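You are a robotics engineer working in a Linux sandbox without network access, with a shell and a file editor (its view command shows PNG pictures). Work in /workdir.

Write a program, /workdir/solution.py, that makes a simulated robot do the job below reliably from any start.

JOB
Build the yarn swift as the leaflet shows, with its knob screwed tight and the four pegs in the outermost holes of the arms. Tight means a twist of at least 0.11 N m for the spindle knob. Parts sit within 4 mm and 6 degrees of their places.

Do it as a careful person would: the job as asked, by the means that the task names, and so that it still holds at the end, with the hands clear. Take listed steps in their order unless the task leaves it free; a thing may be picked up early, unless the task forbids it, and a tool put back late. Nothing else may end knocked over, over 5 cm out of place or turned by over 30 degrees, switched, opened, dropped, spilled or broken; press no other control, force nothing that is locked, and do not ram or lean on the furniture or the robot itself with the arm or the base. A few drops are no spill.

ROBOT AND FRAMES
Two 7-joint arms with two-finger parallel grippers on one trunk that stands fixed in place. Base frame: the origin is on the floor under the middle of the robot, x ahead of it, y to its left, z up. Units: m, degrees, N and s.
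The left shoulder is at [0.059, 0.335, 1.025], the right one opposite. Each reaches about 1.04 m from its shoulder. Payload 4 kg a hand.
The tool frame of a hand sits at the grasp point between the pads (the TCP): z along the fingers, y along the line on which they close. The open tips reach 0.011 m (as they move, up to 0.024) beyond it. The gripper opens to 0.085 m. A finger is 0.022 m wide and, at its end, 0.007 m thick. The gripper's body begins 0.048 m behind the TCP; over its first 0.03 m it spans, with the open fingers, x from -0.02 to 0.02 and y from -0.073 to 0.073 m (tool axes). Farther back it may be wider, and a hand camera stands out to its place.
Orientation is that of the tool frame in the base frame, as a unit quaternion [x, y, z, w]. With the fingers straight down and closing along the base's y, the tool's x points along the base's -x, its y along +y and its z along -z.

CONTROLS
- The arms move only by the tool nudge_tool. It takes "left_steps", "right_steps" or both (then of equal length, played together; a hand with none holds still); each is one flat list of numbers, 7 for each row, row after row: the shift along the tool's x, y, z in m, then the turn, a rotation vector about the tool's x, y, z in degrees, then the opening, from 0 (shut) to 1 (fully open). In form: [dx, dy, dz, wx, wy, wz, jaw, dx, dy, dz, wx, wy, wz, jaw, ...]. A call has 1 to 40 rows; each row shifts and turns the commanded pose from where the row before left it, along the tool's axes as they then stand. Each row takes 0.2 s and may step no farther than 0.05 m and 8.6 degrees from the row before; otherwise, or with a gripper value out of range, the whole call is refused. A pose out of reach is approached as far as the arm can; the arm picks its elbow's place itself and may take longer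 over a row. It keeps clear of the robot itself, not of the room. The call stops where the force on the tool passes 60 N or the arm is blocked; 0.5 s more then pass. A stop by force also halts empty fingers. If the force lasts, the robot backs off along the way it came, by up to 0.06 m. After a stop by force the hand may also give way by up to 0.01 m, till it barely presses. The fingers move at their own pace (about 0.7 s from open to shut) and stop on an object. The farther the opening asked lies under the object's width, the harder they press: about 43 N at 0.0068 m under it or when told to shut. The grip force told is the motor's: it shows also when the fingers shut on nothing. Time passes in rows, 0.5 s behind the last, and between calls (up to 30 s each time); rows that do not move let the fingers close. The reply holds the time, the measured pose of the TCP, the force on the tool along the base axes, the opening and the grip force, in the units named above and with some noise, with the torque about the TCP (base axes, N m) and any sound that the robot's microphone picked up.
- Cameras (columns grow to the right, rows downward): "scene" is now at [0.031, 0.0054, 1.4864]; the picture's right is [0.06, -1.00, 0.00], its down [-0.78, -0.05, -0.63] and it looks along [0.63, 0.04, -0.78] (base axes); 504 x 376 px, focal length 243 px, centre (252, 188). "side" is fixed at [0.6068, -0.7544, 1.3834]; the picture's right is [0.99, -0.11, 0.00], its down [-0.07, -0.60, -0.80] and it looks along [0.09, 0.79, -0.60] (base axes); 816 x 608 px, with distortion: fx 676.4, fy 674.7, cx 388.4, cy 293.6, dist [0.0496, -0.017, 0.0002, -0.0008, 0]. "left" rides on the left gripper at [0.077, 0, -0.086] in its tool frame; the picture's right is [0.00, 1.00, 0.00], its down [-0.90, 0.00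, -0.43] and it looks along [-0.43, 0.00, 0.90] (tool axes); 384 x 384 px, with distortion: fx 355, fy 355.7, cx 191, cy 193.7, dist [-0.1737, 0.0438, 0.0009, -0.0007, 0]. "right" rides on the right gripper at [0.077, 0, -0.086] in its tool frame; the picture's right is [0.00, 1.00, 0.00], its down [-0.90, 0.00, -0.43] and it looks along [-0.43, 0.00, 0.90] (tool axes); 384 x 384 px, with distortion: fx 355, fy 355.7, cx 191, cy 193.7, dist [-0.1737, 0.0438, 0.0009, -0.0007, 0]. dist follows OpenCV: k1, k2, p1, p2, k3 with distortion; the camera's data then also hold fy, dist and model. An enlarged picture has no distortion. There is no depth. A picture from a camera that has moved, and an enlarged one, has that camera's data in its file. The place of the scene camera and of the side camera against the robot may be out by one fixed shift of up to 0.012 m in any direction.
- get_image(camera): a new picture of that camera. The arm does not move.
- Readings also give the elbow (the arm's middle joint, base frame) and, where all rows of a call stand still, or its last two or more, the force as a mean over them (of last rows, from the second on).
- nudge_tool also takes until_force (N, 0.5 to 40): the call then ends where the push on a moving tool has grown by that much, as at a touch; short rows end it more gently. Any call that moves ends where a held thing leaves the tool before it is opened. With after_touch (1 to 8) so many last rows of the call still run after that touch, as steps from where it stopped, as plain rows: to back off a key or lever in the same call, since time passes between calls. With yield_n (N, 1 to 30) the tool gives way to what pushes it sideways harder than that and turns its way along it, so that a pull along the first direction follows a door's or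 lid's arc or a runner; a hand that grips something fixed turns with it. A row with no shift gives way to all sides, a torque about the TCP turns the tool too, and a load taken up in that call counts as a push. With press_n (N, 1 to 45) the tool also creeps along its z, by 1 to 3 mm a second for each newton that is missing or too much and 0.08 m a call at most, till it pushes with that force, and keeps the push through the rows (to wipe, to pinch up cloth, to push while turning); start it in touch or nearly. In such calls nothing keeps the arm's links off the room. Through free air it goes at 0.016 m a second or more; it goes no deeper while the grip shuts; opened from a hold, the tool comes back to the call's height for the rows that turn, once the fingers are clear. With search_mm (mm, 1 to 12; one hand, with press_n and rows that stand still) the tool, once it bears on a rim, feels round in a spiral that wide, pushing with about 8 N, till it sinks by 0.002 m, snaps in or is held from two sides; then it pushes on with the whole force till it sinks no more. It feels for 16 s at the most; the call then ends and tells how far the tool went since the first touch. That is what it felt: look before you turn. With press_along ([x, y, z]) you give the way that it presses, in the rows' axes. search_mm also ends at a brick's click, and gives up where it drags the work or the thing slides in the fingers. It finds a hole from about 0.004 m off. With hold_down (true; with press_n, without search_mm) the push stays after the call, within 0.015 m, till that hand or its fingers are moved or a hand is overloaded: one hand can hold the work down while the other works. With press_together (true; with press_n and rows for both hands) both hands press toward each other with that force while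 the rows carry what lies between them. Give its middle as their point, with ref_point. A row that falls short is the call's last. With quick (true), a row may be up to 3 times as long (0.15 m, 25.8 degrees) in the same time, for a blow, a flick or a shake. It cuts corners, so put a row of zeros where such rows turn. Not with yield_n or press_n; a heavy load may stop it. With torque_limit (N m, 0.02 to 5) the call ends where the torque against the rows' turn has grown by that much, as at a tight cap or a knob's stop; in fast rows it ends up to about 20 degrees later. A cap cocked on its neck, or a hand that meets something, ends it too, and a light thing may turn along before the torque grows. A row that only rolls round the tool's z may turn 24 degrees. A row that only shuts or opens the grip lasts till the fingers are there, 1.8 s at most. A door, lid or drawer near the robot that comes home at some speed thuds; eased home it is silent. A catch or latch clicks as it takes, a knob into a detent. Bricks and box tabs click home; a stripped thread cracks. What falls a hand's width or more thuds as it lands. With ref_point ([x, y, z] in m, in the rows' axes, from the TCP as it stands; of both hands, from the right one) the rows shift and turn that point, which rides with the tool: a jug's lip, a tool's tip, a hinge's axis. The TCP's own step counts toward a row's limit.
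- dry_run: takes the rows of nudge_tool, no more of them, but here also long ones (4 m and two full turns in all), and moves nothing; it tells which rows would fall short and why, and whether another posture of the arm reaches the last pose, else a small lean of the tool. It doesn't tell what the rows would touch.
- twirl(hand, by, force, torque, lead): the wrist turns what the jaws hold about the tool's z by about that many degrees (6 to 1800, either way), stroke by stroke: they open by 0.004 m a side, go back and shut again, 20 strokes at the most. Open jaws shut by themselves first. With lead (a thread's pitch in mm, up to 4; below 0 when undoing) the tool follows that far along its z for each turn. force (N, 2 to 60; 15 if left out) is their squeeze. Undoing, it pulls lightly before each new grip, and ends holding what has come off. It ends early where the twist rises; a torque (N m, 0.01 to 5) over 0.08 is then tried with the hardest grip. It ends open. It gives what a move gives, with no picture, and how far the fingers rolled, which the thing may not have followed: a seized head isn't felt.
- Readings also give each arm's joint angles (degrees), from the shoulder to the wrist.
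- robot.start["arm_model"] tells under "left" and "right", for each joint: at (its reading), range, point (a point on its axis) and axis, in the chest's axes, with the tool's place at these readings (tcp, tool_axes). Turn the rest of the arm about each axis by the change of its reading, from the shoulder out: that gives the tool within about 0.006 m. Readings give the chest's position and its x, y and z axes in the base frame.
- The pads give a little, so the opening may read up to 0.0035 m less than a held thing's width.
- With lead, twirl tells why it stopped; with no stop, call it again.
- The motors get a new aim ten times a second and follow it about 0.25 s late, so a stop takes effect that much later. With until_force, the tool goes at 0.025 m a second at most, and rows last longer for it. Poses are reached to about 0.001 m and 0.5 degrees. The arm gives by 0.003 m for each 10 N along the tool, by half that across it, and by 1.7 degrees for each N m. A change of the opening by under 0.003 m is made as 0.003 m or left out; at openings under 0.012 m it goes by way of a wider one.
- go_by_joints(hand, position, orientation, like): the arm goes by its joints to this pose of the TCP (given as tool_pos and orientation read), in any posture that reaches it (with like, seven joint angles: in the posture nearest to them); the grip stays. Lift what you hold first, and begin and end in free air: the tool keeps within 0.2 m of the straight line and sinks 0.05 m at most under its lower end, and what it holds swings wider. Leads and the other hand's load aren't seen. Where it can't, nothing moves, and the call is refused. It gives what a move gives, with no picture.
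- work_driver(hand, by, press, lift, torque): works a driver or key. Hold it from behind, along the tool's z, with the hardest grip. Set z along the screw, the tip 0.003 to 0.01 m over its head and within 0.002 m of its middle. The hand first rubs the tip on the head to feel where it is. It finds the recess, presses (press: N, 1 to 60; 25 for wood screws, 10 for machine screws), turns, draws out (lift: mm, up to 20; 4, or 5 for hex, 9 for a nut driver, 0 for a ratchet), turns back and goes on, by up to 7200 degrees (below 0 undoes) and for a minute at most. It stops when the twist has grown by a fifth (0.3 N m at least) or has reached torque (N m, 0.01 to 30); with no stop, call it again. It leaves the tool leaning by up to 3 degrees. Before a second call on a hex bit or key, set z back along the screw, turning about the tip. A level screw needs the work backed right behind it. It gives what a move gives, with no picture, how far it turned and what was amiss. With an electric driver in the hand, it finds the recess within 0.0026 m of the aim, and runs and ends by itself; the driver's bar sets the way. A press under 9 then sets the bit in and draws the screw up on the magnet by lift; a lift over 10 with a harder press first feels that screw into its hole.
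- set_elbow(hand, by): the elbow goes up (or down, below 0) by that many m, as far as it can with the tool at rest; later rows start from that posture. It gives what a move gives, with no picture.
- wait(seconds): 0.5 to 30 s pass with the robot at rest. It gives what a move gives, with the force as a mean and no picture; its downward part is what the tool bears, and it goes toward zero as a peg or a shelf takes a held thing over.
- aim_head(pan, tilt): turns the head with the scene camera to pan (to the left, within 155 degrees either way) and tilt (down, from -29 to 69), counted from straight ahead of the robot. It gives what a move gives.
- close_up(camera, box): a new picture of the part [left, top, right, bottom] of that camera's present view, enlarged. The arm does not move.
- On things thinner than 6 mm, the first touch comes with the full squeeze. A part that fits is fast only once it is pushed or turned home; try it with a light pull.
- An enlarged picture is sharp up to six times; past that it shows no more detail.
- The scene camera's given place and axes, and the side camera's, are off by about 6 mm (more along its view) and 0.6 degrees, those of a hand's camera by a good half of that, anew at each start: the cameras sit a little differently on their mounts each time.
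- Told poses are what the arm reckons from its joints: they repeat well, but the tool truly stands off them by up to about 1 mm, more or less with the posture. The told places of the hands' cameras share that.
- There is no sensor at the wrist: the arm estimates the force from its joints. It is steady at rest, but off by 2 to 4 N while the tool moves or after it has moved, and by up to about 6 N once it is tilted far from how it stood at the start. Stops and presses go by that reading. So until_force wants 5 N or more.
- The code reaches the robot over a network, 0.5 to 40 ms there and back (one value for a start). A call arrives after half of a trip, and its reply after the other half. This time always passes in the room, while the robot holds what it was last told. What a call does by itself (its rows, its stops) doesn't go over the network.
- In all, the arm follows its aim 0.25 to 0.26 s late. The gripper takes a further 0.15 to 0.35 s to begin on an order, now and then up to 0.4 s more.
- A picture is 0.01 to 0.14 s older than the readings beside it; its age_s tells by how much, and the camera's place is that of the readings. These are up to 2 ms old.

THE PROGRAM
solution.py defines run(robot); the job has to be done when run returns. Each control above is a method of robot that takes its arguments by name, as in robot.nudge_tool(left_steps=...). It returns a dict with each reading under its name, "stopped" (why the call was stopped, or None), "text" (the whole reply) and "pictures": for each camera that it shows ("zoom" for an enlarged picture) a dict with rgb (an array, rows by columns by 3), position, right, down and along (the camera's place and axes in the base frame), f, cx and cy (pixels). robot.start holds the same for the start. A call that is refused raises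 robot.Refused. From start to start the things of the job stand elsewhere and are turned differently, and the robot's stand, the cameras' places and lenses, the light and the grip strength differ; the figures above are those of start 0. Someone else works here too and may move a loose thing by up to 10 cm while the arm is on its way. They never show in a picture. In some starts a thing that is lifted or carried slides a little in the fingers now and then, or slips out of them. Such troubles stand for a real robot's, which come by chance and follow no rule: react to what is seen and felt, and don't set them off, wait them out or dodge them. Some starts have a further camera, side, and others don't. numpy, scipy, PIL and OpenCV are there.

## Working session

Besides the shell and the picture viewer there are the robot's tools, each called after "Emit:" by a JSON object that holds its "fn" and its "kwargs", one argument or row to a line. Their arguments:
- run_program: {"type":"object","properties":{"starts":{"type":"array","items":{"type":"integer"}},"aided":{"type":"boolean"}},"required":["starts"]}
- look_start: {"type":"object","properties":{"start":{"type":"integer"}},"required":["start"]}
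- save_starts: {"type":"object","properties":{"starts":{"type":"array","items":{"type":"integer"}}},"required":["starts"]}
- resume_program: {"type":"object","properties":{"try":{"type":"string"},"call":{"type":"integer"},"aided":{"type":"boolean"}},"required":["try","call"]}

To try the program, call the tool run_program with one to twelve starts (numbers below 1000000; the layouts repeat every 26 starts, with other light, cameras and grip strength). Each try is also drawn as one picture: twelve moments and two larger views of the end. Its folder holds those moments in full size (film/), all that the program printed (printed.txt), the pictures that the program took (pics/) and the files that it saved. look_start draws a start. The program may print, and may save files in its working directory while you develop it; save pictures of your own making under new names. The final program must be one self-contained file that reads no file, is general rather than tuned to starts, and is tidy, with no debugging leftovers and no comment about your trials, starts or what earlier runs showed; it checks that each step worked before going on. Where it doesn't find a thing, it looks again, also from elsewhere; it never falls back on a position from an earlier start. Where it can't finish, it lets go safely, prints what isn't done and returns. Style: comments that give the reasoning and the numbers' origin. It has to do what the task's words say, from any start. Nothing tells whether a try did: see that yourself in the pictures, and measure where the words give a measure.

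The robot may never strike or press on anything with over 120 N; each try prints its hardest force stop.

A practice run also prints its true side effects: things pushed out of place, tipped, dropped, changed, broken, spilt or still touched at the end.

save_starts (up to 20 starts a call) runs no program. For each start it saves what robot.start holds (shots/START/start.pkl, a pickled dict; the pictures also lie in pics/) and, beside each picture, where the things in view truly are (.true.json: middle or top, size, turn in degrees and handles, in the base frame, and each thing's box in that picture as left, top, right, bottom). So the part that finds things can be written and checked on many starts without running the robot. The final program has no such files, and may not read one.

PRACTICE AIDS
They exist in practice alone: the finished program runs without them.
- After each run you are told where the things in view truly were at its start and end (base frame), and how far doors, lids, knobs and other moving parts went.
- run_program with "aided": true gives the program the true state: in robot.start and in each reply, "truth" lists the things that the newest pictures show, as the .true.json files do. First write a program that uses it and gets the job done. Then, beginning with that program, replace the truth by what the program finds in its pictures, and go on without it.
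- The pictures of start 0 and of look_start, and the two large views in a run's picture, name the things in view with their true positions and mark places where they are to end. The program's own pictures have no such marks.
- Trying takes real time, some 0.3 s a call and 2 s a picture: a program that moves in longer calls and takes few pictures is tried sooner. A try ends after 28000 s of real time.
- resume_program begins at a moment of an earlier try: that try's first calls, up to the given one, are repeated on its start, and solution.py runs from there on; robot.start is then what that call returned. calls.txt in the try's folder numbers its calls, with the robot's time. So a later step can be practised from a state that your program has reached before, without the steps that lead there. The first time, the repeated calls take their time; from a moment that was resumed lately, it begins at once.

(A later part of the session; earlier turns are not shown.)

```bash
cd /workdir && cat src/a_parts.py src/b_vision.py
```

```text
"""Builds the yarn swift in the order of its leaflet.

Spindle foot, cross foot, spacer, washer, arm with its notch up, arm with its notch down, washer,
knob, four pegs. Every part goes through the same round: find it by its colour from above, fit a
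model of its edges to closer pictures, grip it where the hand has room, measure how it lies in the
fingers, and measure its place on the swift with the same camera, so that the camera's errors
cancel. Lengths are in metres and angles in degrees.
"""
import functools
import itertools

import cv2
import numpy as np
from scipy.spatial.transform import Rotation

X, Y, Z = np.eye(3)
TABLE = 0.74    # the height of the table top, measured by touch
BOARD = 0.006    # thickness of the two boards that the parts are laid out on


class Trouble(Exception):
    """A step did not work out; it may be tried again."""


class FellShort(Trouble):
    """An arm has come to the end of a joint's range on its way."""


# ---------------------------------------------------------------------------------- geometry

def turn(vector):
    return Rotation.from_rotvec(vector, degrees=True).as_matrix()


def turn_vector(matrix):
    return Rotation.from_matrix(matrix).as_rotvec(degrees=True)


def norm(vectors):
    return np.linalg.norm(vectors, axis=-1)


def unit(vectors):
    return vectors / (norm(vectors)[..., None] + 1e-12)


def wrap(angle, period):
    return (angle + period / 2) % period - period / 2


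def bearing(vector):
    return np.degrees(np.arctan2(vector[1], vector[0]))


def heading(angle):
    return turn(angle * Z) @ X


def between(a, b):
    """The shortest turn that takes direction a to direction b."""
    axis = np.cross(a, b)
    return turn(unit(axis) * np.degrees(np.arctan2(norm(axis), a @ b)))


def tool_axes(azimuth, lean):
    """Fingers down, the camera's side facing azimuth, the fingertips leaning that way by lean."""
    return turn(azimuth * Z) @ turn(-lean * Y) @ np.diag([1.0, -1.0, -1.0])


class Pose:
    """A place p and axes R (as columns)."""

    def __init__(self, p, R=np.eye(3)):
        self.p, self.R = np.array(p, float), R

    def __mul__(self, other):
        return Pose(self.outer(other.p), self.R @ other.R)

    def inverse(self):
        return Pose(-self.p @ self.R, self.R.T)

    def outer(self, points):
        return np.asarray(points) @ self.R.T + self.p

    def inner(self, points):
        return (np.asarray(points) - self.p) @ self.R

    def shifted(self, by):
        return Pose(self.p + by, self.R)

    def turned(self, matrix, about):
        return Pose(about + matrix @ (self.p - about), matrix @ self.R)


def blend(a, b, share):
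    """The pose part of the way from a to b."""
    return Pose(a.p + share * (b.p - a.p), a.R @ turn(share * turn_vector(a.R.T @ b.R)))


def lattice(low, high, pitch):
    axes = [np.linspace(a, b, int(np.ceil((b - a) / pitch)) + 1) for a, b in zip(low, high)]
    return np.stack(np.meshgrid(*axes, indexing='ij'), -1).reshape(-1, len(axes))


# ------------------------------------------------------------------------------ edge models
# An edge sample is a row: point (3), tangent (3), whether it shows (0 or 1), and which side is
# the brighter one (+1 or -1, or 0 where that depends on the background).

def line(a, b, count, shows=True, side=0):
    a, b = np.array(a, float), np.array(b, float)
    points = a + (np.arange(count)[:, None] + 0.5) / count * (b - a)
    return np.column_stack([points, np.tile([*unit(b - a), shows, side], (count, 1))])


def spokes(count):
    angles = (np.arange(count) + 0.5) * 2 * np.pi / count
    return np.column_stack([np.cos(angles), np.sin(angles), np.zeros(count)])


def circle(centre, radius, count, shows=True):
    out = spokes(count)
    return np.column_stack([centre + radius * out, np.cross(Z, out), np.ones(count) * shows,
                            np.zeros(count)])


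def rim(eye, height, up, radius, fillet, count):
    """The rim at the upper (up = 1) or lower end of a cylinder round the z axis.

    A sharp rim shows unless both of its faces look away. A rounded one shows only as an outline,
    which lies one fillet radius off the fillet's centre line, square to the line of sight.
    """
    out = spokes(count)
    edges = circle((height - up * fillet) * Z, radius - fillet, count)
    sight = eye - edges[:, :3]
    cap, wall = up * sight[:, 2] > 0, (sight * out).sum(1) > fillet
    edges[:, 6] = cap != wall if fillet else cap | wall
    across = unit(np.cross(edges[:, 3:6], sight))
    edges[:, :3] += fillet * across * np.sign(across @ (up * Z) + (across * out).sum(1))[:, None]
    return edges


def bore(eye, x, low, high, radius, count):
    """Both mouths of a hole along z; the far one as far as it shows through the near one."""
    near, far = (high, low) if eye[2] > low else (low, high)
    mouth, back = circle([x, 0, near], radius, count), circle([x, 0, far], radius, count)
    through = back[:, :3] + (eye - back[:, :3]) * (near - far) / (eye[2] - far)
    back[:, 6] = norm(through[:, :2] - [x, 0]) < radius
    mouth[:, 6] = not low < eye[2] < high
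    return np.vstack([mouth, back])


def flanks(eye, low, high, radius, count):
    """The two straight outlines of a cylinder round the z axis."""
    distance = max(norm(eye[:2]), radius)
    half = np.degrees(np.arccos(radius / distance))
    feet = [radius * heading(bearing(eye) + s * half) for s in (1, -1)]
    return np.vstack([line(f + low * Z, f + high * Z, count, half > 20) for f in feet])


def placed(edges, pose):
    return np.column_stack([pose.outer(edges[:, :3]), edges[:, 3:6] @ pose.R.T, edges[:, 6:]])


# ------------------------------------------------------------------------------------ parts
# The sizes are those of the kit, measured in close pictures and by the gripper's opening.

class Bar:
    """A wooden bar: x along it, z toward the open side of the half lap in its middle."""
    tenon = 0.0

    def __init__(self, name, colour, length, width, height, holes=()):
        self.name, self.colour, self.holes = name, colour, holes
        self.length, self.width, self.height = length, width, height
        self.half = np.array([length, width, height]) / 2
        self.body = lattice(-self.half, self.half, 0.006)

    def edges(self, eye):
        a, b, c = self.half
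        up = 1 if eye[2] > 0 else -1
        edges = []
        for s in (1, -1):
            # Where a side face is in sight, the outline is that face's far edge.
            level = -up if s * eye[1] > b else up
            for end in (1, -1):
                edges.append(line([end * (b + 0.002), s * b, level * c],
                                  [end * (a - 0.002), s * b, level * c], int(a / 0.005)))
            middle = min(level * c, 0)
            edges.append(line([0.003 - b, s * b, middle], [b - 0.003, s * b, middle], 6))
            level = -up if s * eye[0] > a else up
            edges.append(line([s * a, 0.003 - b, level * c], [s * a, b - 0.003, level * c], 10))
            # The lap's shoulder, or the seam behind it: both are darker toward the middle.
            lap = s * (b + 0.0005)
            edges.append(line([lap, 0.003 - b, up * c], [lap, b - 0.003, up * c], 10 + 4 * up,
                              side=-s * up))
        for x in self.holes:    # a peg's hole of 10 mm, or the spindle's of 9.4 mm in the lap
            edges.append(bore(eye, x, -c, c, 0.005, 16) if x else bore(eye, x, -c, 0, 0.0047, 32))
        return np.vstack(edges)


class Round:
    """A turned part: z along its axis, upward as it is built in."""

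    def __init__(self, name, colour, width, height, bore=0.0, fillet=0.0, tenon=0.0):
        self.name, self.colour, self.width, self.height = name, colour, width, height
        self.bore, self.fillet, self.tenon = bore, fillet, tenon
        self.half = np.array([width, width, height]) / 2
        levels = lattice([-height / 2], [height / 2], 0.006) * Z
        disc = np.vstack([spokes(20), spokes(8) / 2, 0 * Z]) * width / 2
        self.body = (levels[:, None] + disc).reshape(-1, 3)

    def edges(self, eye):
        radius, _, c = self.half
        edges = [rim(eye, c, 1, radius, self.fillet, 48), rim(eye, -c, -1, radius, 0, 48),
                 flanks(eye, -c, c - self.fillet, radius, int(self.height / 0.004))]
        if self.bore:    # its mouths are chamfered by 0.6 mm
            edges += [bore(eye, 0, 0.0006 - c, c - 0.0006, self.bore, 20),
                      circle(np.sign(eye[2]) * c * Z, self.bore + 0.0006, 20, abs(eye[2]) > c)]
        if self.tenon:    # from steeply above, the shoulder hides it
            edges.append(flanks(eye, 0.002 - c - self.tenon, -c - 0.004, 0.0045, 12))
            edges[-1][:, 6] *= eye[2] < 0.8 * norm(eye[:2])
        return np.vstack(edges)


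class Tip:
    """The spindle's end: a flat of 6.2 mm, chamfered out to the 8 mm thread."""

    @staticmethod
    def edges(eye):
        return np.vstack([circle(0 * Z, 0.0031, 32), rim(eye, -0.002, 1, 0.004, 0.0002, 32)])


class Mouth:
    """The hole in the knob's underside."""

    @staticmethod
    def edges(_):
        return circle(0 * Z, 0.0046, 32)


FOOT = Bar('spindle foot', 'dark wood', 0.26, 0.036, 0.024)
CROSS = Bar('cross foot', 'dark wood', 0.26, 0.036, 0.024, holes=(0,))
ARM = Bar('arm', 'light wood', 0.34, 0.030, 0.018,
          holes=(0, 0.095, -0.095, 0.125, -0.125, 0.155, -0.155))
RACK = Bar('peg rack', 'light wood', 0.21, 0.030, 0.017)
UNSEEN = Bar('whatever a fingertip has met', None, 0.022, 0.007, 0.002)
SPACER = Round('spacer', 'dark wood', 0.034, 0.030, bore=0.0046)
WASHER = Round('washer', 'white', 0.032, 0.006, bore=0.0046)
KNOB = Round('knob', 'black', 0.030, 0.022, fillet=0.004)
PEG = Round('peg', 'purple', 0.016, 0.0755, fillet=0.0025, tenon=0.0145)
SPINDLE = 0.086    # the spindle's tip over the middle of its foot
KIT = {FOOT: 1, CROSS: 1, ARM: 2, SPACER: 1, WASHER: 2, KNOB: 1, PEG: 4}
FOOT.body = np.vstack([FOOT.body, lattice([-0.003, -0.003, 0], [0.003, 0.003, SPINDLE], 0.006)])
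PEG.body = np.vstack([PEG.body, lattice([-0.003, -0.003, -0.052], [0.003, 0.003, -0.041], 0.006)])


class Part:
    """A part as last seen. Its trust is the share of its edges that the picture bore out."""

    def __init__(self, kind, pose, trust=1.0):
        self.kind, self.pose, self.trust = kind, pose, trust

    @property
    def points(self):
        return self.pose.outer(self.kind.body)

    @property
    def yaw(self):
        return bearing(self.pose.R[:, 0])

    @property
    def flipped(self):
        return isinstance(self.kind, Bar) and self.pose.R[2, 2] < 0

    @property
    def tilt(self):
        return np.degrees(np.arccos(min(abs(self.pose.R[2, 2]), 1)))

    @property
    def girth(self):
        """Of a part given in the tool frame: how far it keeps the fingers apart."""
        return self.kind.height if abs(self.pose.R[1, 2]) > 0.7 else self.kind.width

    def gap(self, other):
        return norm(self.points[:, None] - other.points).min()

    def levelled(self):
        """The same, standing or lying level if it is within the error of measuring from that."""
        axis = self.pose.R[:, 2]
        level = between(axis, unit(axis * (Z if self.tilt < 45 else X + Y)))
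        slight = norm(turn_vector(level)) < min(6, np.degrees(0.003 / self.kind.half.max()))
        return Part(self.kind, self.pose.turned(level, self.pose.p), self.trust) if slight else self


# ---------------------------------------------------------------------------------- gripper

CAMERA = Pose([0.077, 0, -0.086], turn(-25.5 * Y) @ turn(90 * Z))    # as stated, in the tool frame
WIDEST = 0.085
LET_GO = 0.016    # by how much the fingers open to let go of a part


def reach(opening):
    """How far the fingertips stand out beyond the TCP. They swing on links of 57 mm."""
    return 0.024 - 0.0572 + np.sqrt(0.0572 ** 2 - (opening / 2 - 0.006) ** 2)


def finger_boxes(opening):
    """Pad, its backing and the links of both fingers, as (low corner, high corner)."""
    w, e = opening / 2, reach(opening)
    one = np.array([[[-0.011, w, e - 0.0375], [0.011, w + 0.007, e]],
                    [[-0.011, w + 0.004, e - 0.0375], [0.011, w + 0.014, e - 0.009]],
                    [[-0.02, w, e - 0.075], [0.02, w + 0.031, e - 0.036]]])
    return np.vstack([one, np.sort(one * [1, -1, 1], axis=1)])


# The gripper's body, the wrist with the box on its back, and the camera.
BODY_BOXES = np.array([[[-0.02, -0.073, -0.078], [0.02, 0.073, -0.048]],
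                       [[-0.04, -0.066, -0.10], [0.04, 0.066, -0.07]],
                       [[-0.065, -0.05, -0.30], [0.06, 0.05, -0.10]],
                       [[0.05, -0.024, -0.125], [0.10, 0.024, -0.075]]])


def gripper_boxes(*openings):
    return np.vstack([*map(finger_boxes, openings), BODY_BOXES])


def lowest(tool, boxes):
    """The height of the lowest corner of boxes that ride on the tool."""
    return tool.p[2] + (boxes * tool.R[2]).min(1).sum(1).min()


def clearance(frame, boxes, points):
    """How near boxes that ride on a frame come to the points."""
    q = frame.inner(points)
    q = q[norm(q - q.clip(boxes.min((0, 1)), boxes.max((0, 1)))) < 0.03]
    return norm(q - q.clip(boxes[:, :1], boxes[:, 1:])).min(initial=0.03)


def pad_edges(opening):
    """What the hand's own camera sees of the pads: the grey side of each, and its far outline."""
    e = reach(opening)
    root, tip = e - 0.0375, e - 0.0037    # the rounded corners hide the last 3.7 mm
    edges = []
    for s in (1, -1):
        face, inner, outer = s * (opening / 2 + np.array([0, 0.00155, 0.0066]))
        a, b = inner + s * 0.0008, outer - s * 0.0008
        edges += [line([0.011, inner, e - 0.007], [0.011, inner, root + 0.002], 20, side=s),
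                  line([0.011, outer, e - 0.02], [0.011, outer, root + 0.004], 10, side=-s),
                  line([0.011, a, tip], [0.011, b, tip], 12),
                  line([0.011, a, root], [0.011, b, root], 8, side=s),
                  line([-0.011, face, e - 0.007], [-0.011, face, root + 0.001], 20, side=-s),
                  line([-0.011, face + s * 0.0005, root], [-0.011, face + s * 0.003, root], 8,
                       side=-s)]
    return np.vstack(edges)


# ----------------------------------------------------------------------------------- vision

# Colours as (log G, log R/G, log B/G) less those of the table top in the same picture, which
# takes out exposure and colour cast. They are medians over many pictures; second entries are the
# same surface in shade. Brightness scatters four to five times as much as hue.
COLOURS = [('table', (0, 0, 0)), ('table', (-0.45, 0, 0)),
           ('floor', (-0.45, 0.11, 0.03)),
           ('light wood', (-0.25, 0.17, -0.23)), ('light wood', (-0.55, 0.2, -0.28)),
           ('dark wood', (-1.0, 0.27, -0.14)), ('dark wood', (-1.45, 0.22, -0.08)),
           ('white', (0.15, -0.07, 0.13)), ('white', (-0.15, -0.07, 0.13)),
           ('purple', (-0.85, 0.39, 0.7)), ('purple', (-1.4, 0.33, 0.6)),
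< truncated lines 367-404 >
...half, part.kind.half) for part in self.screens]
        if self.held and by_held:
            half = self.held.kind.half + 0.001
            blocks.append((self.tool * self.held.pose, -half, half))
        result = np.zeros(len(points), bool)
        for frame, low, high in blocks:
            eye = frame.inner(self.camera.p)
            sight = frame.inner(points) - eye + 1e-9
            a, b = (low - eye) / sight, (high - eye) / sight
            enters, leaves = np.minimum(a, b).max(1), np.maximum(a, b).min(1)
            result |= (enters < np.minimum(leaves, 1)) & (leaves > 0)
        return result

    def mask(self, colour):
        """The pixels that show the given colour; for None, those not covered by the fingers."""
        if self.labels is None:
            grid = np.indices(self.rgb.shape[:2]).reshape(2, -1).T[:, ::-1]
            rays = np.column_stack([(grid - self.centre) / self.focal, np.ones(len(grid))])
            free = ~self.hidden(self.camera.outer(rays)).reshape(self.rgb.shape[:2])
            self.free = cv2.erode(free.astype(np.uint8), np.ones((5, 5))) > 0
            red, green, blue = np.log(cv2.GaussianBlur(self.rgb, (0, 0), 0.7) + 4).transpose(2, 0, 1)
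            tone = np.dstack([green, red - green, blue - green])
            if self.white is None:    # from high above, the table makes up most of the brighter half
                self.white = np.median(tone[self.free & (green > np.median(green[self.free]))], 0)
            self.labels = np.argmin([norm((tone - self.white - c) / COLOUR_SCATTER) for _, c in COLOURS], 0)
        wanted = np.array([colour in (name, None) for name, _ in COLOURS])
        return (wanted[self.labels] & self.free).astype(np.float32)

    def coloured(self, part):
        """The share of a part's place in this picture that has the part's colour."""
        points = part.points[self.framed(part.points) & ~self.hidden(part.points)]
        column, row = np.rint(self.project(points)).astype(int).T
        return self.mask(part.kind.colour)[row, column].sum() / max(len(points), 1)

    def from_above(self, image, plane, pitch, shape):
        """Resamples an image of this view onto a grid that starts at the origin of plane."""
        local = self.camera.inverse() * plane
        lens = np.array([[self.focal, 0, self.centre[0]], [0, self.focal, self.centre[1]], Z])
        warp = lens @ np.column_stack([local.R[:, :2] * pitch, local.p])
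        return cv2.warpPerspective(image, warp, shape, flags=cv2.INTER_LINEAR | cv2.WARP_INVERSE_MAP)

    def across(self, edges, span):
        """Edge strength along each sample's normal, in half pixels from -span to span."""
        pixels = self.project(edges[:, :3])
        along = unit(self.project(edges[:, :3] + 1e-4 * edges[:, 3:6]) - pixels)
        normal = along[:, ::-1] * [1, -1]
        steps = np.arange(-span - 1, span + 1.1, 0.5)
        profile = 0
        for aside in (-1.5, 0, 1.5):
            q = np.float32((pixels + aside * along)[:, None] + steps[:, None] * normal[:, None])
            profile += cv2.remap(self.rgb, q[..., 0], q[..., 1], cv2.INTER_CUBIC,
                                 borderMode=cv2.BORDER_REPLICATE) / 3
        change = profile[:, 4:] - profile[:, :-4]
        level = (profile[:, 4:] + profile[:, :-4]).mean(2) / 2
        side = edges[:, 7:]
        strength = np.where(side == 0, norm(change) / np.sqrt(3), change.mean(2) * side).clip(0)
        return pixels, normal, strength, strength / (level + 20)


def fit(views, model, scatter, usable):
    """Fits a model's edges to pictures.

    model(x, view) gives the edge samples for the parameters x, which are expected within about
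    scatter of zero; usable(points, view) tells which samples are in sight. Returns x and the
    support: the share of samples that end on a clear edge.
    """
    scatter = np.array(scatter, float)
    random = np.random.default_rng(0)
    u = np.zeros(len(scatter))    # x in units of scatter
    for search in (1.0, 0.25, 0, 0):
        samples, slopes, slack = [], [], []
        for view in views:
            edges = model(u * scatter, view)
            keep = (edges[:, 6] > 0) & view.framed(edges[:, :3]) & usable(edges[:, :3], view)
            if keep.any():
                pixels, normal, *_ = view.across(edges[keep], 0)
                moved = [view.project(model(u * scatter + step, view)[keep, :3]) - pixels
                         for step in 0.01 * np.diag(scatter)]
                # A sample that jumps has changed over from one edge to another, and tells nothing.
                slopes.append(100 * ((np.array(moved) * normal).sum(2) * (norm(moved) < 1)).T)
                samples.append((view, edges[keep]))
                # Rims are polygons and corners a little rounded: 0.25 mm of slack, or a pixel.
                slack.append(np.maximum(1, 0.00025 * view.focal / norm(edges[keep, :3] - view.camera.p)))
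        if sum(map(len, slack)) < 16:
            return u * scatter, 0.0
        slopes, slack = np.vstack(slopes), np.concatenate(slack)
        sway = np.percentile(norm(slopes), 80)
        span = int(np.clip(3 * search * sway, 3 * slack.max() + 1, 80))
        strength, contrast = map(np.vstack, zip(*[v.across(e, span)[2:] for v, e in samples]))
        step = best_step(contrast, slopes, u, search, sway, random) if search else 0 * u
        offsets, clear = nearest_edges(strength, contrast, slopes @ step, slack)
        for _ in range(6):    # least squares in which stray edges lose their weight
            weight = clear * (2 / slack / (1 + (1.5 * (offsets - slopes @ step) / slack) ** 2)) ** 2
            step = np.linalg.solve(slopes.T * weight @ slopes + np.eye(len(u)),
                                   slopes.T @ (weight * offsets) - u)
        u = u + step
    return u * scatter, np.mean((abs(offsets - slopes @ step) < slack) & (clear > 0.25))


def best_step(contrast, slopes, u, search, sway, random):
    """A random search, from coarse to fine, for the step that puts most samples on edges."""
    count, width = contrast.shape
    best = np.zeros((1, len(u)))
    for spread in search * 1.3 * 0.45 ** np.arange(5):
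        score = cv2.GaussianBlur(np.float32(contrast.clip(0, 0.25)), (0, 1),
                                 max(1.5, 0.3 * spread * sway))
        score = np.pad(score / (score.max() + 1e-6), ((0, 0), (1, 1)))
        tries = best[random.integers(len(best), size=1200)]
        tries = np.vstack([best, tries + spread * random.standard_normal(tries.shape)])
        columns = np.rint(2 * tries @ slopes.T + (width + 1) / 2).astype(int).clip(0, width + 1)
        merit = score[np.arange(count), columns].mean(1) - 0.004 * ((u + tries) ** 2).sum(1)
        best = tries[np.argsort(-merit)[:20]]
    return best[0]


def nearest_edges(strength, contrast, expected, slack):
    """For each sample, where the strong edge next to its expected offset lies, and how clear."""
    rows, last = np.arange(len(strength)), strength.shape[1] - 1
    offsets = (np.arange(last + 1) - last / 2) / 2
    peaks = np.zeros_like(strength)
    peaks[:, 1:-1] = strength[:, 1:-1] * (strength[:, 1:-1] >= np.maximum(strength[:, :-2], strength[:, 2:]))
    near = np.exp(-0.5 * ((offsets - expected[:, None]) / (1.5 * slack[:, None])) ** 2)
    at = (peaks * near).argmax(1).clip(1, last - 1)
    a, b, c = (strength[rows, at + i] for i in (-1, 0, 1))
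    fraction = ((c - a) / np.maximum(2 * b - a - c, 1e-6)).clip(-1, 1) / 4
    return offsets[at] + fraction, (contrast[rows, at] / 0.15).clip(0, 1) ** 2


def fit_part(views, part, shift, tilt, frame=np.eye(3), pivot=None, held=False):
    """A part's pose made exact. It may have been out by shift along the axes of frame, and by tilt
    round them at the pivot. A held part's pose is in the tool frame."""
    def pose(x):
        about = part.pose.p if pivot is None else pivot
        return part.pose.turned(turn(frame @ x[3:]), about).shifted(frame @ x[:3])

    def model(x, view):
        place = view.tool * pose(x) if held else pose(x)
        return placed(part.kind.edges(place.inner(view.camera.p)), place)

    scatter = np.concatenate([np.ones(3) * shift, np.ones(3) * tilt])
    x, support = fit(views, model, scatter, lambda points, view: ~view.hidden(points, not held))
    return Part(part.kind, pose(x), support)


def refit(views, part, shift=0.003):
    """Fits a part that is at rest, and keeps a bar that lies flat so."""
    tilt = 0.01 if isinstance(part.kind, Bar) and part.tilt < 0.1 else 2
    return fit_part(views, part, shift, [tilt, tilt, 1.5])


def settle(views, part):
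    """Fits a part that may have been dropped or pushed about: it may lean on something, lie on its
    side or on its head, or lie higher than the table, which is nearer along the line of sight."""
    kind, over = part.kind, Pose(0 * Z, turn(180 * X))
    best = refit(views, part, 0.004)
    if best.trust < 0.75 or part.tilt > 45:
        postures = [part.pose.R]
        if kind is PEG and part.tilt > 45:
            postures.append(part.pose.R @ over.R)
        elif kind in (SPACER, WASHER, KNOB):
            postures += [turn(tilt * way) for tilt, count in ((20, 6), (50, 12), (90, 12))
                         for way in spokes(count)]
        sight = between(Z, unit(views[0].camera.p - part.pose.p))
        for axes in postures:
            rough = fit_part(views, Part(kind, Pose(part.pose.p, axes)), [0.004, 0.004, 0.015], 6, sight)
            best = max(best, rough, key=lambda found: found.trust + 0.05 * (found.tilt < 6))
        sunk = max(TABLE - best.points[:, 2].min(), 0)    # depth is what one picture tells worst
        best.pose = best.pose.shifted(sight[:, 2] * sunk / sight[2, 2])
    axis = best.pose.R[:, 2]
    if kind is KNOB and best.tilt < 45:
        upper_end = Pose(best.pose.p + np.sign(axis[2]) * kind.half[2] * axis, best.pose.R)
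        if (fit_part(views, Part(Mouth, upper_end), 0.001, 0.01).trust > 0.5) == (axis[2] > 0):
            best.pose = best.pose * over
    # Where both ends are alike, the top is the one that the hand can raise: the upper or the nearer.
    elif kind in (SPACER, WASHER) and axis @ (Z - 0.3 * X) < 0:
        best.pose = best.pose * over
    return best


def fit_mount(views):
    """Where the camera truly sits on the hand, from how the finger pads look to it.

    It may be some 3 mm and 0.3 degrees off its stated place, and each opening 0.2 mm off its reading.
    """
    def mount(x):
        return Pose(CAMERA.p + x[:3], turn(x[3:6]) @ CAMERA.R)

    def model(x, view):
        pads = pad_edges(view.opening + x[6 + views.index(view)])
        return placed(pads, view.camera * mount(x).inverse())

    x, support = fit(views, model, [0.003] * 3 + [0.3] * 3 + [0.0002] * len(views),
                     lambda points, view: True)
    return mount(x), support


def patches(view, colour, heights, length, width, yaws, known=()):
    """Centres and yaws of footprints of one size that have this colour at all the heights, apart from
    where the known bars are."""
    pitch = min(0.003, width / 8)
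    count = int(0.66 / pitch)
    inner = (round(length / pitch) | 1, round(width / pitch) | 1)
    outer = (inner[0] + 6, inner[1] + 6)
    share = np.prod(inner) / np.prod(outer)
    image = np.dstack([view.mask(colour), view.mask(None)])
    for bar in known:
        corners = view.project(bar.pose.outer(lattice(-bar.kind.half, bar.kind.half, 1)))
        cv2.fillConvexPoly(image, cv2.convexHull(np.int32(corners.round())), (0, 1))
    found = []
    for yaw in yaws:
        plane = Pose(view.camera.p * (X + Y), turn(yaw * Z)) * Pose(-pitch * count / 2 * (X + Y))
        plan = np.min([view.from_above(image, plane.shifted(h * Z), pitch, (count, count))
                       for h in heights], 0)
        inside, whole = cv2.blur(plan, inner), cv2.blur(plan, outer)
        around = (whole[..., 0] - share * inside[..., 0]) / (1 - share)
        # Filled with the colour and with little of it around; what is out of sight counts half.
        score = (inside[..., 0] + (1 - inside[..., 1]) / 2 - around) * (inside[..., 1] > 0.6)
        rows, columns = np.nonzero((score > 0.5) & (score >= cv2.dilate(score, np.ones((7, 7)))))
        found += [(score[r, c], plane.outer([c * pitch, r * pitch, 0]), yaw)
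                  for r, c in zip(rows, columns)]
    kept = []
    for _, centre, yaw in sorted(found, key=lambda f: -f[0]):
        room = np.array([length, width]) * 0.75
        if not any((abs(Pose(c, turn(y * Z)).inner(centre)[:2]) < room).all() for c, y in kept):
            kept.append((centre, yaw))
    return kept


def find_bars(view, choices, enlarge):
    """The bars whose laps a view from high above shows. Which of the choices (kind, roll) each one is
    shows only in an enlarged picture: the feet differ by the spindle's tip, the arms by their laps."""
    model = choices[0][0]
    found = []
    for centre, yaw in patches(view, model.colour, (TABLE + 0.008, TABLE + model.height),
                               model.length, model.width, range(0, 180, 3)):
        guess = Pose(centre + (TABLE + 0.004 + model.height / 2) * Z, turn(yaw * Z))
        marks = guess.outer([-0.04 * X, 0.04 * X, SPINDLE * Z * (model is FOOT)])
        if not view.framed(marks, 20).all():
            continue
        lap = enlarge(marks)
        fits = [refit([view, lap], Part(kind, guess * Pose(0 * Z, turn(roll * X))), 0.004)
                for kind, roll in choices]
        if model is FOOT:
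            tip = fit_part([lap], Part(Tip, fits[0].pose * Pose(SPINDLE * Z)), 0.0025, 0.01)
            bar = fits[0] if tip.trust > 0.5 else fits[1]
        else:
            bar = max(fits, key=lambda bar: refit([lap], bar, 0.001).trust)
        found.append(bar if bar.trust > 0.6 else settle([view, lap], bar))
    return found


def spot_rounds(view, kind, known):
    """Rough guesses at the turned parts of one kind that a view from high above shows."""
    # Pegs stand in their rack, washers lie on posts, the others on a board or on the table.
    bottom = TABLE + (0.022 if kind is PEG else 0.014 if kind is WASHER else 0.003)
    side = 0.85 * kind.width    # a square of about the circle's area
    bars = [part for part in known if isinstance(part.kind, Bar) and part.kind.colour == kind.colour]
    spots = patches(view, kind.colour, (bottom + 0.003, bottom + kind.height - 0.003), side, side, [0], bars)
    poses = [Pose(centre + (bottom + kind.height / 2) * Z) for centre, _ in spots]
    if kind is PEG:    # only a peg looks quite different when it has fallen over
        lying = patches(view, kind.colour, [TABLE + 0.011], kind.height, kind.width, range(0, 180, 6))
        poses += [Pose(centre + (TABLE + 0.011) * Z, turn(yaw * Z) @ turn(90 * Y)) for centre, yaw in lying]
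    # The leaflet's pictures pass for any part but a peg.
    return [Part(kind, pose) for pose in poses
            if NEAREST < pose.p[0] and (pose.p[0] < LEAFLET - 0.04 or kind is PEG)]
```

```bash
cd /workdir && sed -n 1,60p src/b_vision.py; cat src/c_hand.py
```

```text
# ----------------------------------------------------------------------------------- vision

# Colours as (log G, log R/G, log B/G) less those of the table top in the same picture, which
# takes out exposure and colour cast. They are medians over many pictures; second entries are the
# same surface in shade. Brightness scatters four to five times as much as hue.
COLOURS = [('table', (0, 0, 0)), ('table', (-0.45, 0, 0)),
           ('floor', (-0.45, 0.11, 0.03)),
           ('light wood', (-0.25, 0.17, -0.23)), ('light wood', (-0.55, 0.2, -0.28)),
           ('dark wood', (-1.0, 0.27, -0.14)), ('dark wood', (-1.45, 0.22, -0.08)),
           ('white', (0.15, -0.07, 0.13)), ('white', (-0.15, -0.07, 0.13)),
           ('purple', (-0.85, 0.39, 0.7)), ('purple', (-1.4, 0.33, 0.6)),
           ('board', (-0.85, -0.13, 0.21)),
           ('black', (-1.4, -0.07, 0.19))]
COLOUR_SCATTER = np.array([0.22, 0.045, 0.06])
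NEAREST, LEAFLET = 0.49, 0.92    # how far ahead the table begins, and the leaflet's stand on it


class View:
    """An undistorted picture from a hand's camera, with that camera's place."""

    def __init__(self, picture, tool, mount, opening, held=None):
        self.rgb = picture['rgb'].astype(np.float32)
        self.focal = picture['f']
        self.centre = np.array([picture['cx'], picture['cy']]) - 0.5
        self.size = np.array(self.rgb.shape[1::-1])
        self.tool, self.camera, self.opening, self.held = tool, tool * mount, opening, held
        self.labels = self.white = None
        self.screens = []    # further parts that are known to stand in the way of the eye

    def project(self, points):
        q = self.camera.inner(points)
        return self.focal * q[..., :2] / np.maximum(q[..., 2:], 1e-3) + self.centre

    def framed(self, points, margin=3):
        pixels = self.project(points)
        return ((pixels > margin) & (pixels < self.size - 1 - margin)).all(-1)

    def shows(self, part):
        return np.mean(self.framed(part.points) & ~self.hidden(part.points)) > 0.9

    def overlaps(self, part, other):
        """Whether the middle of part lies on other in this picture."""
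        return norm(self.project(other.points) - self.project(part.pose.p)).min() < 6

    def hidden(self, points, by_held=True):
        """Which points lie behind the fingers, behind what they hold or behind a screen."""
        blocks = [(self.tool, low - 0.0005, high + 0.0005)
                  for low, high in finger_boxes(self.opening)]
        blocks += [(part.pose, -part.kind.half, part.kind.half) for part in self.screens]
        if self.held and by_held:
            half = self.held.kind.half + 0.001
            blocks.append((self.tool * self.held.pose, -half, half))
        result = np.zeros(len(points), bool)
        for frame, low, high in blocks:
            eye = frame.inner(self.camera.p)
            sight = frame.inner(points) - eye + 1e-9
            a, b = (low - eye) / sight, (high - eye) / sight
            enters, leaves = np.minimum(a, b).max(1), np.maximum(a, b).min(1)


# ------------------------------------------------------------------------------------ hands

ELBOW_UP = (0, 20, 0, 100, 0, 35, 0)    # joint angles that leave room to both sides of the working pose


class Hand:
    """One arm: its readings, its aim, its camera and what it holds.

    The arm rounds its aim to whole millimetres and half degrees, and rows to 0.1 mm and 0.1
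    degrees. So the aim is kept track of here, row by row, and moves end on the millimetre grid.
    """

    def __init__(self, robot, name):
        self.robot, self.name = robot, name
        self.side = 1 if name == 'left' else -1
        chest = Pose(robot.start['chest position'], np.transpose(robot.start['chest axes']))
        model = robot.start['arm_model'][name]
        shoulder, elbow, wrist = np.array(model['point'])[[1, 3, 5]]
        self.shoulder = chest.outer(shoulder)
        self.upper, self.lower = norm(elbow - shoulder), norm(wrist - elbow)
        self.wrist = -norm(model['tcp'] - wrist) * Z
        self.home = Pose([0.58, self.side * 0.4, TABLE + 0.29], tool_axes(0, 25))
        self.lens = robot.start['pictures'][name]
        self.mount, self.white, self.held, self.jaw = CAMERA, None, None, 1.0
        self.exact = False    # whether the aim is known exactly; a stop blurs it by about 0.1 degrees
        self.read(robot.start)

    def read(self, reply):
        """Takes in a reply. After a stop the arm's aim is the pose that it has reached."""
        def reading(key):
            return np.array(reply[f'{self.name}_{key}'])

        self.pose = Pose(reading('tool_pos'), Rotation.from_quat(reading('orientation')).as_matrix())
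        self.opening, self.joints = float(reading('opening')), reading('joint angles')
        self.stopped = reply.get('stopped')
        self.aim = self.pose
        if self.held and self.opening < self.held.girth - 0.004:
            self.held = None
            raise Trouble('it slipped out of the fingers')

    def call(self, control, **arguments):
        try:
            return getattr(self.robot, control)(**arguments)
        except self.robot.Refused as refusal:
            raise Trouble(f'{control} was refused: {refusal}') from None

    def swing(self, goal, like):
        """Goes to a pose by the joints, which also sets the aim exactly. If the arm won't, rows still do."""
        goal = Pose(goal.p.round(3), goal.R)
        try:
            reply = self.call('go_by_joints', hand=self.name, position=goal.p.tolist(),
                              orientation=Rotation.from_matrix(goal.R).as_quat().tolist(),
                              like=[float(angle) for angle in like])
        except Trouble:
            return
        self.read(reply)
        if self.stopped:
            raise Trouble(self.stopped)
        self.aim, self.exact = goal, True

    def rows(self, way, step, most_turn):
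        """The rows that lead through some poses, each with the aim after it."""
        rows, aim = [], self.aim
        for goal in way:
            begin, goal = aim, Pose(goal.p.round(3), goal.R)
            angle = norm(turn_vector(begin.R.T @ goal.R))
            count = int(max(norm(goal.p - begin.p) / step, angle / most_turn)) + 1
            for i in range(count):
                change = aim.inverse() * blend(begin, goal, (i + 1) / count)
                shift, roll = change.p.round(4), turn_vector(change.R).round(1)
                aim = aim * Pose(shift, turn(roll))
                rows.append(([*shift, *roll, self.jaw], aim))
        return rows

    def steps(self, rows):
        return {f'{self.name}_steps': [float(value) for row, _ in rows for value in row]}

    def move(self, *way, step=0.035, **options):
        """Goes through some poses and comes to rest. With options, tells whether nothing stopped it."""
        rows, begin = self.rows([*way, way[-1], way[-1]], step, 7), self.aim.p
        for first in range(0, len(rows), 40):
            batch = rows[first:first + 40]
            self.exact, exact = False, self.exact
            self.read(self.call('nudge_tool', **self.steps(batch), **options))
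            if self.stopped and options:
                return False
            if self.stopped:
                raise Trouble(self.stopped)
            miss = self.pose.inverse() * batch[-1][1]
            if norm(miss.p) > 0.008 or norm(turn_vector(miss.R)) > 4:
                raise FellShort(f'the {self.name} hand fell short of its aim')
            self.aim = batch[-1][1]
            self.exact = exact and norm(self.aim.p - begin) < 0.1    # 0.3 degrees of doubt make 0.5 mm
        return True

    def feel(self, goal, step=0.004):
        """Moves till it is there or touches something. The force reading is out by up to 4 N."""
        return self.move(goal, step=step, until_force=6)

    def search(self):
        """Feels round under a light push till what is held sinks, and follows it till it bears again."""
        self.exact = False
        self.read(self.call('nudge_tool', **self.steps([([0] * 7, self.aim)] * 2), press_n=4, search_mm=2,
                            press_along=(-Z @ self.pose.R).tolist()))

    def rise(self, by):
        self.move(self.aim.shifted(by * Z), step=0.02)

    def back_out(self):
        """Lifts a part off the swift slowly: an arm that rocks back with a jerk throws its pegs out."""
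        self.move(self.aim.shifted(0.02 * Z), step=0.002)

    def grip(self, opening):
        self.jaw = min(opening / WIDEST, 1.0)
        aim = self.aim
        self.read(self.call('nudge_tool', **self.steps([([0] * 6 + [self.jaw], aim)])))
        if self.stopped:
            self.exact = False
        else:
            self.aim = aim

    def clamp(self, girth, opening=0.0):
        self.grip(opening)
        if abs(self.opening - girth) > 0.003:
            raise Trouble('the fingers did not close on it')

    def let_go(self, girth):
        self.held = None
        self.grip(girth + LET_GO)
        self.rise(0.05)

    def twirl(self, **options):
        self.held, self.exact = None, False
        self.read(self.call('twirl', hand=self.name, **options))
        self.jaw = min(self.opening / WIDEST, 1.0)

    def strain(self, tool):
        """How awkward a pose is: 0 when easy, infinite when it or the air just over it is out of reach.
        The wrist bends by 117 degrees at most, and rolls by 175, part of which the arm's own turn uses up.
        The elbow's 145 degrees keep it 0.25 m from the shoulder. With one finger much lower than the
        other, the hand cannot come straight down on a part."""
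        span = tool.outer(self.wrist) + 0.04 * Z - self.shoulder
        stretch = norm(span) / (self.upper + self.lower)
        azimuth, slope = abs(bearing(np.cross(Z, tool.R[:, 1]))), abs(tool.R[2, 1])
        if stretch > 0.98 or norm(span[:2]) < 0.27 or azimuth > 100 or slope > 0.55:
            return np.inf
        sag = np.arccos((span @ span + self.lower ** 2 - self.upper ** 2) / (2 * norm(span) * self.lower))
        forearm = np.cos(sag) * unit(span) + np.sin(sag) * unit(np.cross(span, np.cross(span, Z)))
        if forearm @ tool.R[:, 2] < np.cos(np.radians(112)):
            return np.inf
        return 30 * max(stretch - 0.9, 0) + azimuth / 90 + 12 * slope

    def can_reach(self, *way):
        reply = self.call('dry_run', **self.steps(self.rows(way, 1.0, 120)))
        return 'every row is in reach' in reply['text']

    def picture(self, box):
        picture = self.call('close_up', camera=self.name, box=[int(v) for v in box])['pictures']['zoom']
        return View(picture, self.pose, self.mount, self.opening, self.held)

    def look(self, points=None, margin=0.012):
        """A view of everything, or enlarged round some points. Past six times it gains nothing."""
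        full = len(self.lens['rgb'])
        if points is None:
            return self.picture([0, 0, full, full])
        q = (self.pose * self.mount).inner(points).reshape(-1, 3)
        flat = (q[:, :2] / q[:, 2:].clip(0.01)).clip(-0.7, 0.7)
        pixels = self.lens['f'] * flat * (1 + self.lens['dist'][0] * norm(flat)[:, None] ** 2)
        pixels = (pixels + [self.lens['cx'], self.lens['cy']]).clip(0, full)
        size = np.ptp(pixels, axis=0).max() + 2 * margin * self.lens['f'] / q[:, 2].mean()
        size = int(np.clip(size, full / 6, full))
        left, top = ((pixels.min(0) + pixels.max(0) - size) / 2).clip(0, full - size).astype(int)
        return self.picture([left, top, left + size, top + size])

    def calibrate(self):
        """Finds the camera's true place on the hand from the pads at two openings."""
        self.mount, views = CAMERA, []
        for opening in (0.05, 0.02):
            self.grip(opening)
            views.append(self.picture(np.array([1, 2, 5, 6]) * len(self.lens['rgb']) / 6))
        self.grip(WIDEST)
        self.mount, support = fit_mount(views)
        return support > 0.7

    def check_hold(self, *earlier, insist=True):
        """Measures how the held part lies in the fingers. The pads leave it free only to slide
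        between them and to turn about the line on which they close. Returns the view."""
        view = self.look(self.pose.outer(self.held.points), 0.008)
        pitch = 1.5 if self.held.kind is WASHER else 4    # a washer's pitch hardly shows from above
        best = Part(self.held.kind, self.held.pose, 0.0)
        for views, slack in (([view, *earlier], 1), ([view], 1), ([view], 3)):
            held = fit_part(views, self.held, np.array([2, 0.3, 2]) * slack / 1000,
                            [0.3, pitch * slack, 0.3], pivot=0 * Z, held=True)
            if held.trust > best.trust + 0.1:
                best = held
            if best.trust > 0.6:
                break
        # In front of wood of its own colour, a foot shows only about half of its edges.
        if best.trust > (0.45 if insist else 0.6):
            self.held = best
        elif insist:
            raise Trouble('it does not lie in the fingers as it should')
        return view
```

```bash
cd /workdir && cat src/d_table.py
```

```text
# ------------------------------------------------------------------------------------ table

MIDDLE = np.array([0.635, -0.03, TABLE])    # both hands reach this, the right one with upright fingers
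LOWER_ARM, TOP = 4, 7    # where the lower arm and the knob come in the list of built parts
SWEEP = ARM.half[0] + 0.02    # the radius that the turning arms need
MAP, MAP_PITCH, MAP_SHAPE = Pose([0.4, -0.7, TABLE]), 0.005, (120, 280)


def cells(points):
    """The rows and columns of the map of the table in which points lie."""
    steps = np.rint(MAP.inner(points)[:, :2] / MAP_PITCH).astype(int)
    column, row = steps.clip(0, np.subtract(MAP_SHAPE, 1)).T
    return row, column


def distances(points):
    """How far each cell of the map is from the nearest of the points."""
    empty = np.ones(MAP_SHAPE[::-1], np.uint8)
    empty[cells(points)] = 0
    return MAP_PITCH * cv2.distanceTransform(empty, cv2.DIST_L2, 5)


class Table:
    """What is known of the table: loose parts, built ones, other things in the way, and where it is bare."""

    def __init__(self):
        self.loose, self.built, self.fixtures, self.felt = [], [], [], []
        self.bare = np.zeros(MAP_SHAPE[::-1], np.float32)    # the pictures' votes for and against
        self.bare[:, :cells([NEAREST * X])[1][0]] = -1e6

    def obstacles(self, but=()):
        """Points on all that is known. The hands come from above, so the air under a thing counts too."""
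        parts = self.loose + self.built + self.fixtures + self.felt
        points = np.vstack([np.empty((0, 3))] + [part.points for part in parts if part not in but])
        points = np.vstack([points - drop * Z for drop in (0, 0.025, 0.05, 0.075)])
        return points[points[:, 2] > TABLE]

    @property
    def arms(self):
        return [part for part in self.built if part.kind is ARM]

    @property
    def pegs(self):
        return [part for part in self.built if part.kind is PEG]

    @property
    def feet(self):
        return self.built[:2]

    @property
    def skew(self):
        """How far the arms are turned from where the leaflet shows them, halfway between the feet."""
        return wrap(self.arms[0].yaw - self.built[0].yaw - 45, 180)

    def wanted(self, kind):
        return KIT[kind] - sum(part.kind is kind for part in self.built)

    def take_stock(self, view, enlarge, sought):
        """Brings the list of loose parts up to date, with a closer look at the kind that is sought.

        Of each kind it keeps as many as are still to be built in, the most trusted ones; a part that is
        no longer where it was loses trust.
        """
        def piece_of(part, others):
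            return any(view.overlaps(part, other) for other in others
                       if other.kind.colour == part.kind.colour)

        def look_into(part):
            return settle([enlarge(part.points)], part) if part.kind is sought else refit([view], part)

        def note(part):
            if part.trust > 0.55 and view.coloured(part) > 0.4 and not piece_of(part, self.built + fresh):
                fresh.append(part.levelled())

        # The table's grain passes for light wood in places; parts of that colour are known anyway.
        votes = view.mask('table') + view.mask('light wood') / 2 - view.mask('floor') - 2 * view.mask('board')
        self.bare += view.from_above(votes, MAP, MAP_PITCH, MAP_SHAPE)
        fresh = []
        for choices in (((FOOT, 0), (CROSS, 180)), ((ARM, 0), (ARM, 180))):
            if self.wanted(choices[1][0]):
                for bar in find_bars(view, choices, enlarge):
                    note(bar)
        for kind in filter(self.wanted, (SPACER, WASHER, KNOB, PEG)):
            for part in (part for part in self.loose if part.kind is kind):    # it is likely where it was
                if view.shows(part) and refit([view], part, 0.001).trust > 0.7:
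                    note(look_into(part))
                elif kind is PEG and part.tilt < 6 and norm((part.pose.p - view.camera.p)[:2]) > 0.1:
                    note(part)    # seen aslant, it would pass for a lying one
            known = self.built + fresh
            new = [look_into(guess) for guess in spot_rounds(view, kind, known) if not piece_of(guess, known)]
            for part in sorted(new, key=lambda part: -part.trust):
                note(part)
        if sought is SPACER and not any(part.kind is SPACER for part in fresh):
            fresh += self.perched_spacer(view)
        old = [Part(part.kind, part.pose, part.trust * (0.4 if view.shows(part) else 1))
               for part in self.loose if not piece_of(part, fresh)]
        ranked = sorted(fresh + old, key=lambda part: -part.trust)
        self.loose = [part for kind in KIT
                      for part in [p for p in ranked if p.kind is kind][:self.wanted(kind)]]

    def perched_spacer(self, view):
        """The spacer, if it stands on a foot. It has their colour, so only its edges tell; the feet's own
        edges bear out up to 0.7 of them."""
        guesses = [Part(SPACER, Pose(foot.pose.outer(x * X) + (FOOT.half[2] + SPACER.half[2]) * Z))
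                   for foot in self.feet for x in np.arange(-0.12, 0.125, 0.01)]
        fits = [refit([view], guess, 0.004) for guess in guesses if view.shows(guess)]
        return [part.levelled() for part in fits if part.trust > 0.85]

    def note_rack(self):
        """The rack is known by the row of pegs that stands in it."""
        pegs = np.array(sorted(part.pose.p.tolist() for part in self.loose if part.kind is PEG))
        if len(pegs) > 1:
            middle = [*pegs.mean(0)[:2], TABLE + BOARD + RACK.half[2]]
            self.fixtures.append(Part(RACK, Pose(middle, turn(bearing(pegs[-1] - pegs[0]) * Z))))

    def ground(self):
        """The map as 1 for bare table, -1 for a board or the floor, and 0 for unseen. A board goes on
        under the bars that lie on it, which leave gaps of up to 50 mm."""
        votes = cv2.medianBlur(self.bare, 5)
        barred = cv2.morphologyEx(np.uint8(votes < -0.25), cv2.MORPH_CLOSE, np.ones((11, 11)))
        return np.where(barred, -1, votes > 0.25)

    def free_spots(self, footprint, radius, but):
        """The spots in easy reach, from the middle outward, where a footprint lies on bare table and 25 mm
        from everything, and nothing tall stands within the radius, once the parts but are gone."""
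        things = self.obstacles(but)
        covered = distances(np.vstack([part.points for part in but])) < 0.02
        room = (self.ground() + covered > 0) & (distances(things) > 0.025)
        spots = MIDDLE + lattice([-0.09, -0.46, 0], [0.12, 0.52, 0], MAP_PITCH)
        spots = spots[distances(things[things[:, 2] > TABLE + 0.05])[cells(spots)] > radius]
        for offset in footprint:
            spots = spots[room[cells(spots + offset)]]
        return spots[np.argsort(norm(spots - MIDDLE))]

    def ways_out(self, part):
        """The short shifts that give a part more room, best first. None takes it into another thing, and
        the best ones take it nearer to the middle and keep a turned part clear of a board's edge."""
        def room(shift):
            return away[cells(part.points + shift)]

        def merit(shift):
            crossing = np.mean(ground[cells(part.points + shift)] != ground[cells(part.points)])
            return room(shift).mean() - 0.03 * crossing * turned + 0.1 * shift @ unit(MIDDLE - part.pose.p)

        away, ground = distances(self.obstacles([part])).clip(0, 0.04), self.ground() < 0
        turned = isinstance(part.kind, Round)    # a bar would spin unless it is pushed along or across
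        shifts = [length * heading(part.yaw + angle) for length in (0.02, 0.04, 0.06, 0.08)
                  for angle in range(0, 360, 15 if turned else 90)]
        shifts = [shift for shift in shifts if room(shift).mean() > room(0).mean() + 0.0005
                  and all(room(share * shift).all() >= room(0).all() for share in (0.25, 0.5, 0.75, 1))
                  and NEAREST + 0.04 - part.pose.p[0] < shift[0] < LEAFLET - part.points[:, 0].max()]
        return sorted(shifts, key=merit, reverse=True)

    def better_site(self, first=None):
        """The shift that takes the swift's feet up to 60 mm clear of the loose parts round them, above all
        of the given one, and otherwise keeps the swift in the middle."""
        def merit(shift):
            way = np.linspace(0.25, 1, 4)[:, None, None] * shift
            gaps = [away[cells((part.points - way).reshape(-1, 3))].mean() * (3 if part is first else 1)
                    for part in near]
            return sum(gaps) - 0.5 * norm(hub + shift - MIDDLE)

        hub = self.built[0].pose.p * (X + Y) + TABLE * Z
        near = [part for part in self.loose if norm(part.pose.p - hub) < SWEEP or part is first]
        soles = np.vstack([foot.points for foot in self.feet])
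        away = distances(soles).clip(0, 0.06)
        away[away == 0] = -0.5    # a foot would push the part along
        # A foot may stand out over the table's near edge, as long as the hub keeps 80 mm from it.
        footprint = 1.1 * (soles[soles[:, 0] > hub[0] - 0.06][::7] - hub)
        shifts = self.free_spots(footprint, SWEEP, self.built + near) - hub
        shifts = shifts[(norm(shifts) < 0.11) & (hub[0] + shifts[:, 0] > NEAREST + 0.09)]
        return max([0 * Z, *shifts], key=merit)

    def move_swift(self, shift, angle=0.0, first=0):
        """Shifts the built parts, and turns them about the spindle from the given one upward."""
        for part in self.built:
            part.pose = part.pose.shifted(shift)
        for part in self.built[first:]:
            part.pose = part.pose.turned(turn(angle * Z), self.built[0].pose.p)

    def spin_arms(self, expected, found):
        """Takes note that the arms have spun, from where a point on them was expected and found."""
        hub = self.built[0].pose.p
        self.move_swift(0 * Z, wrap(bearing(found - hub) - bearing(expected - hub), 360), LOWER_ARM)
```

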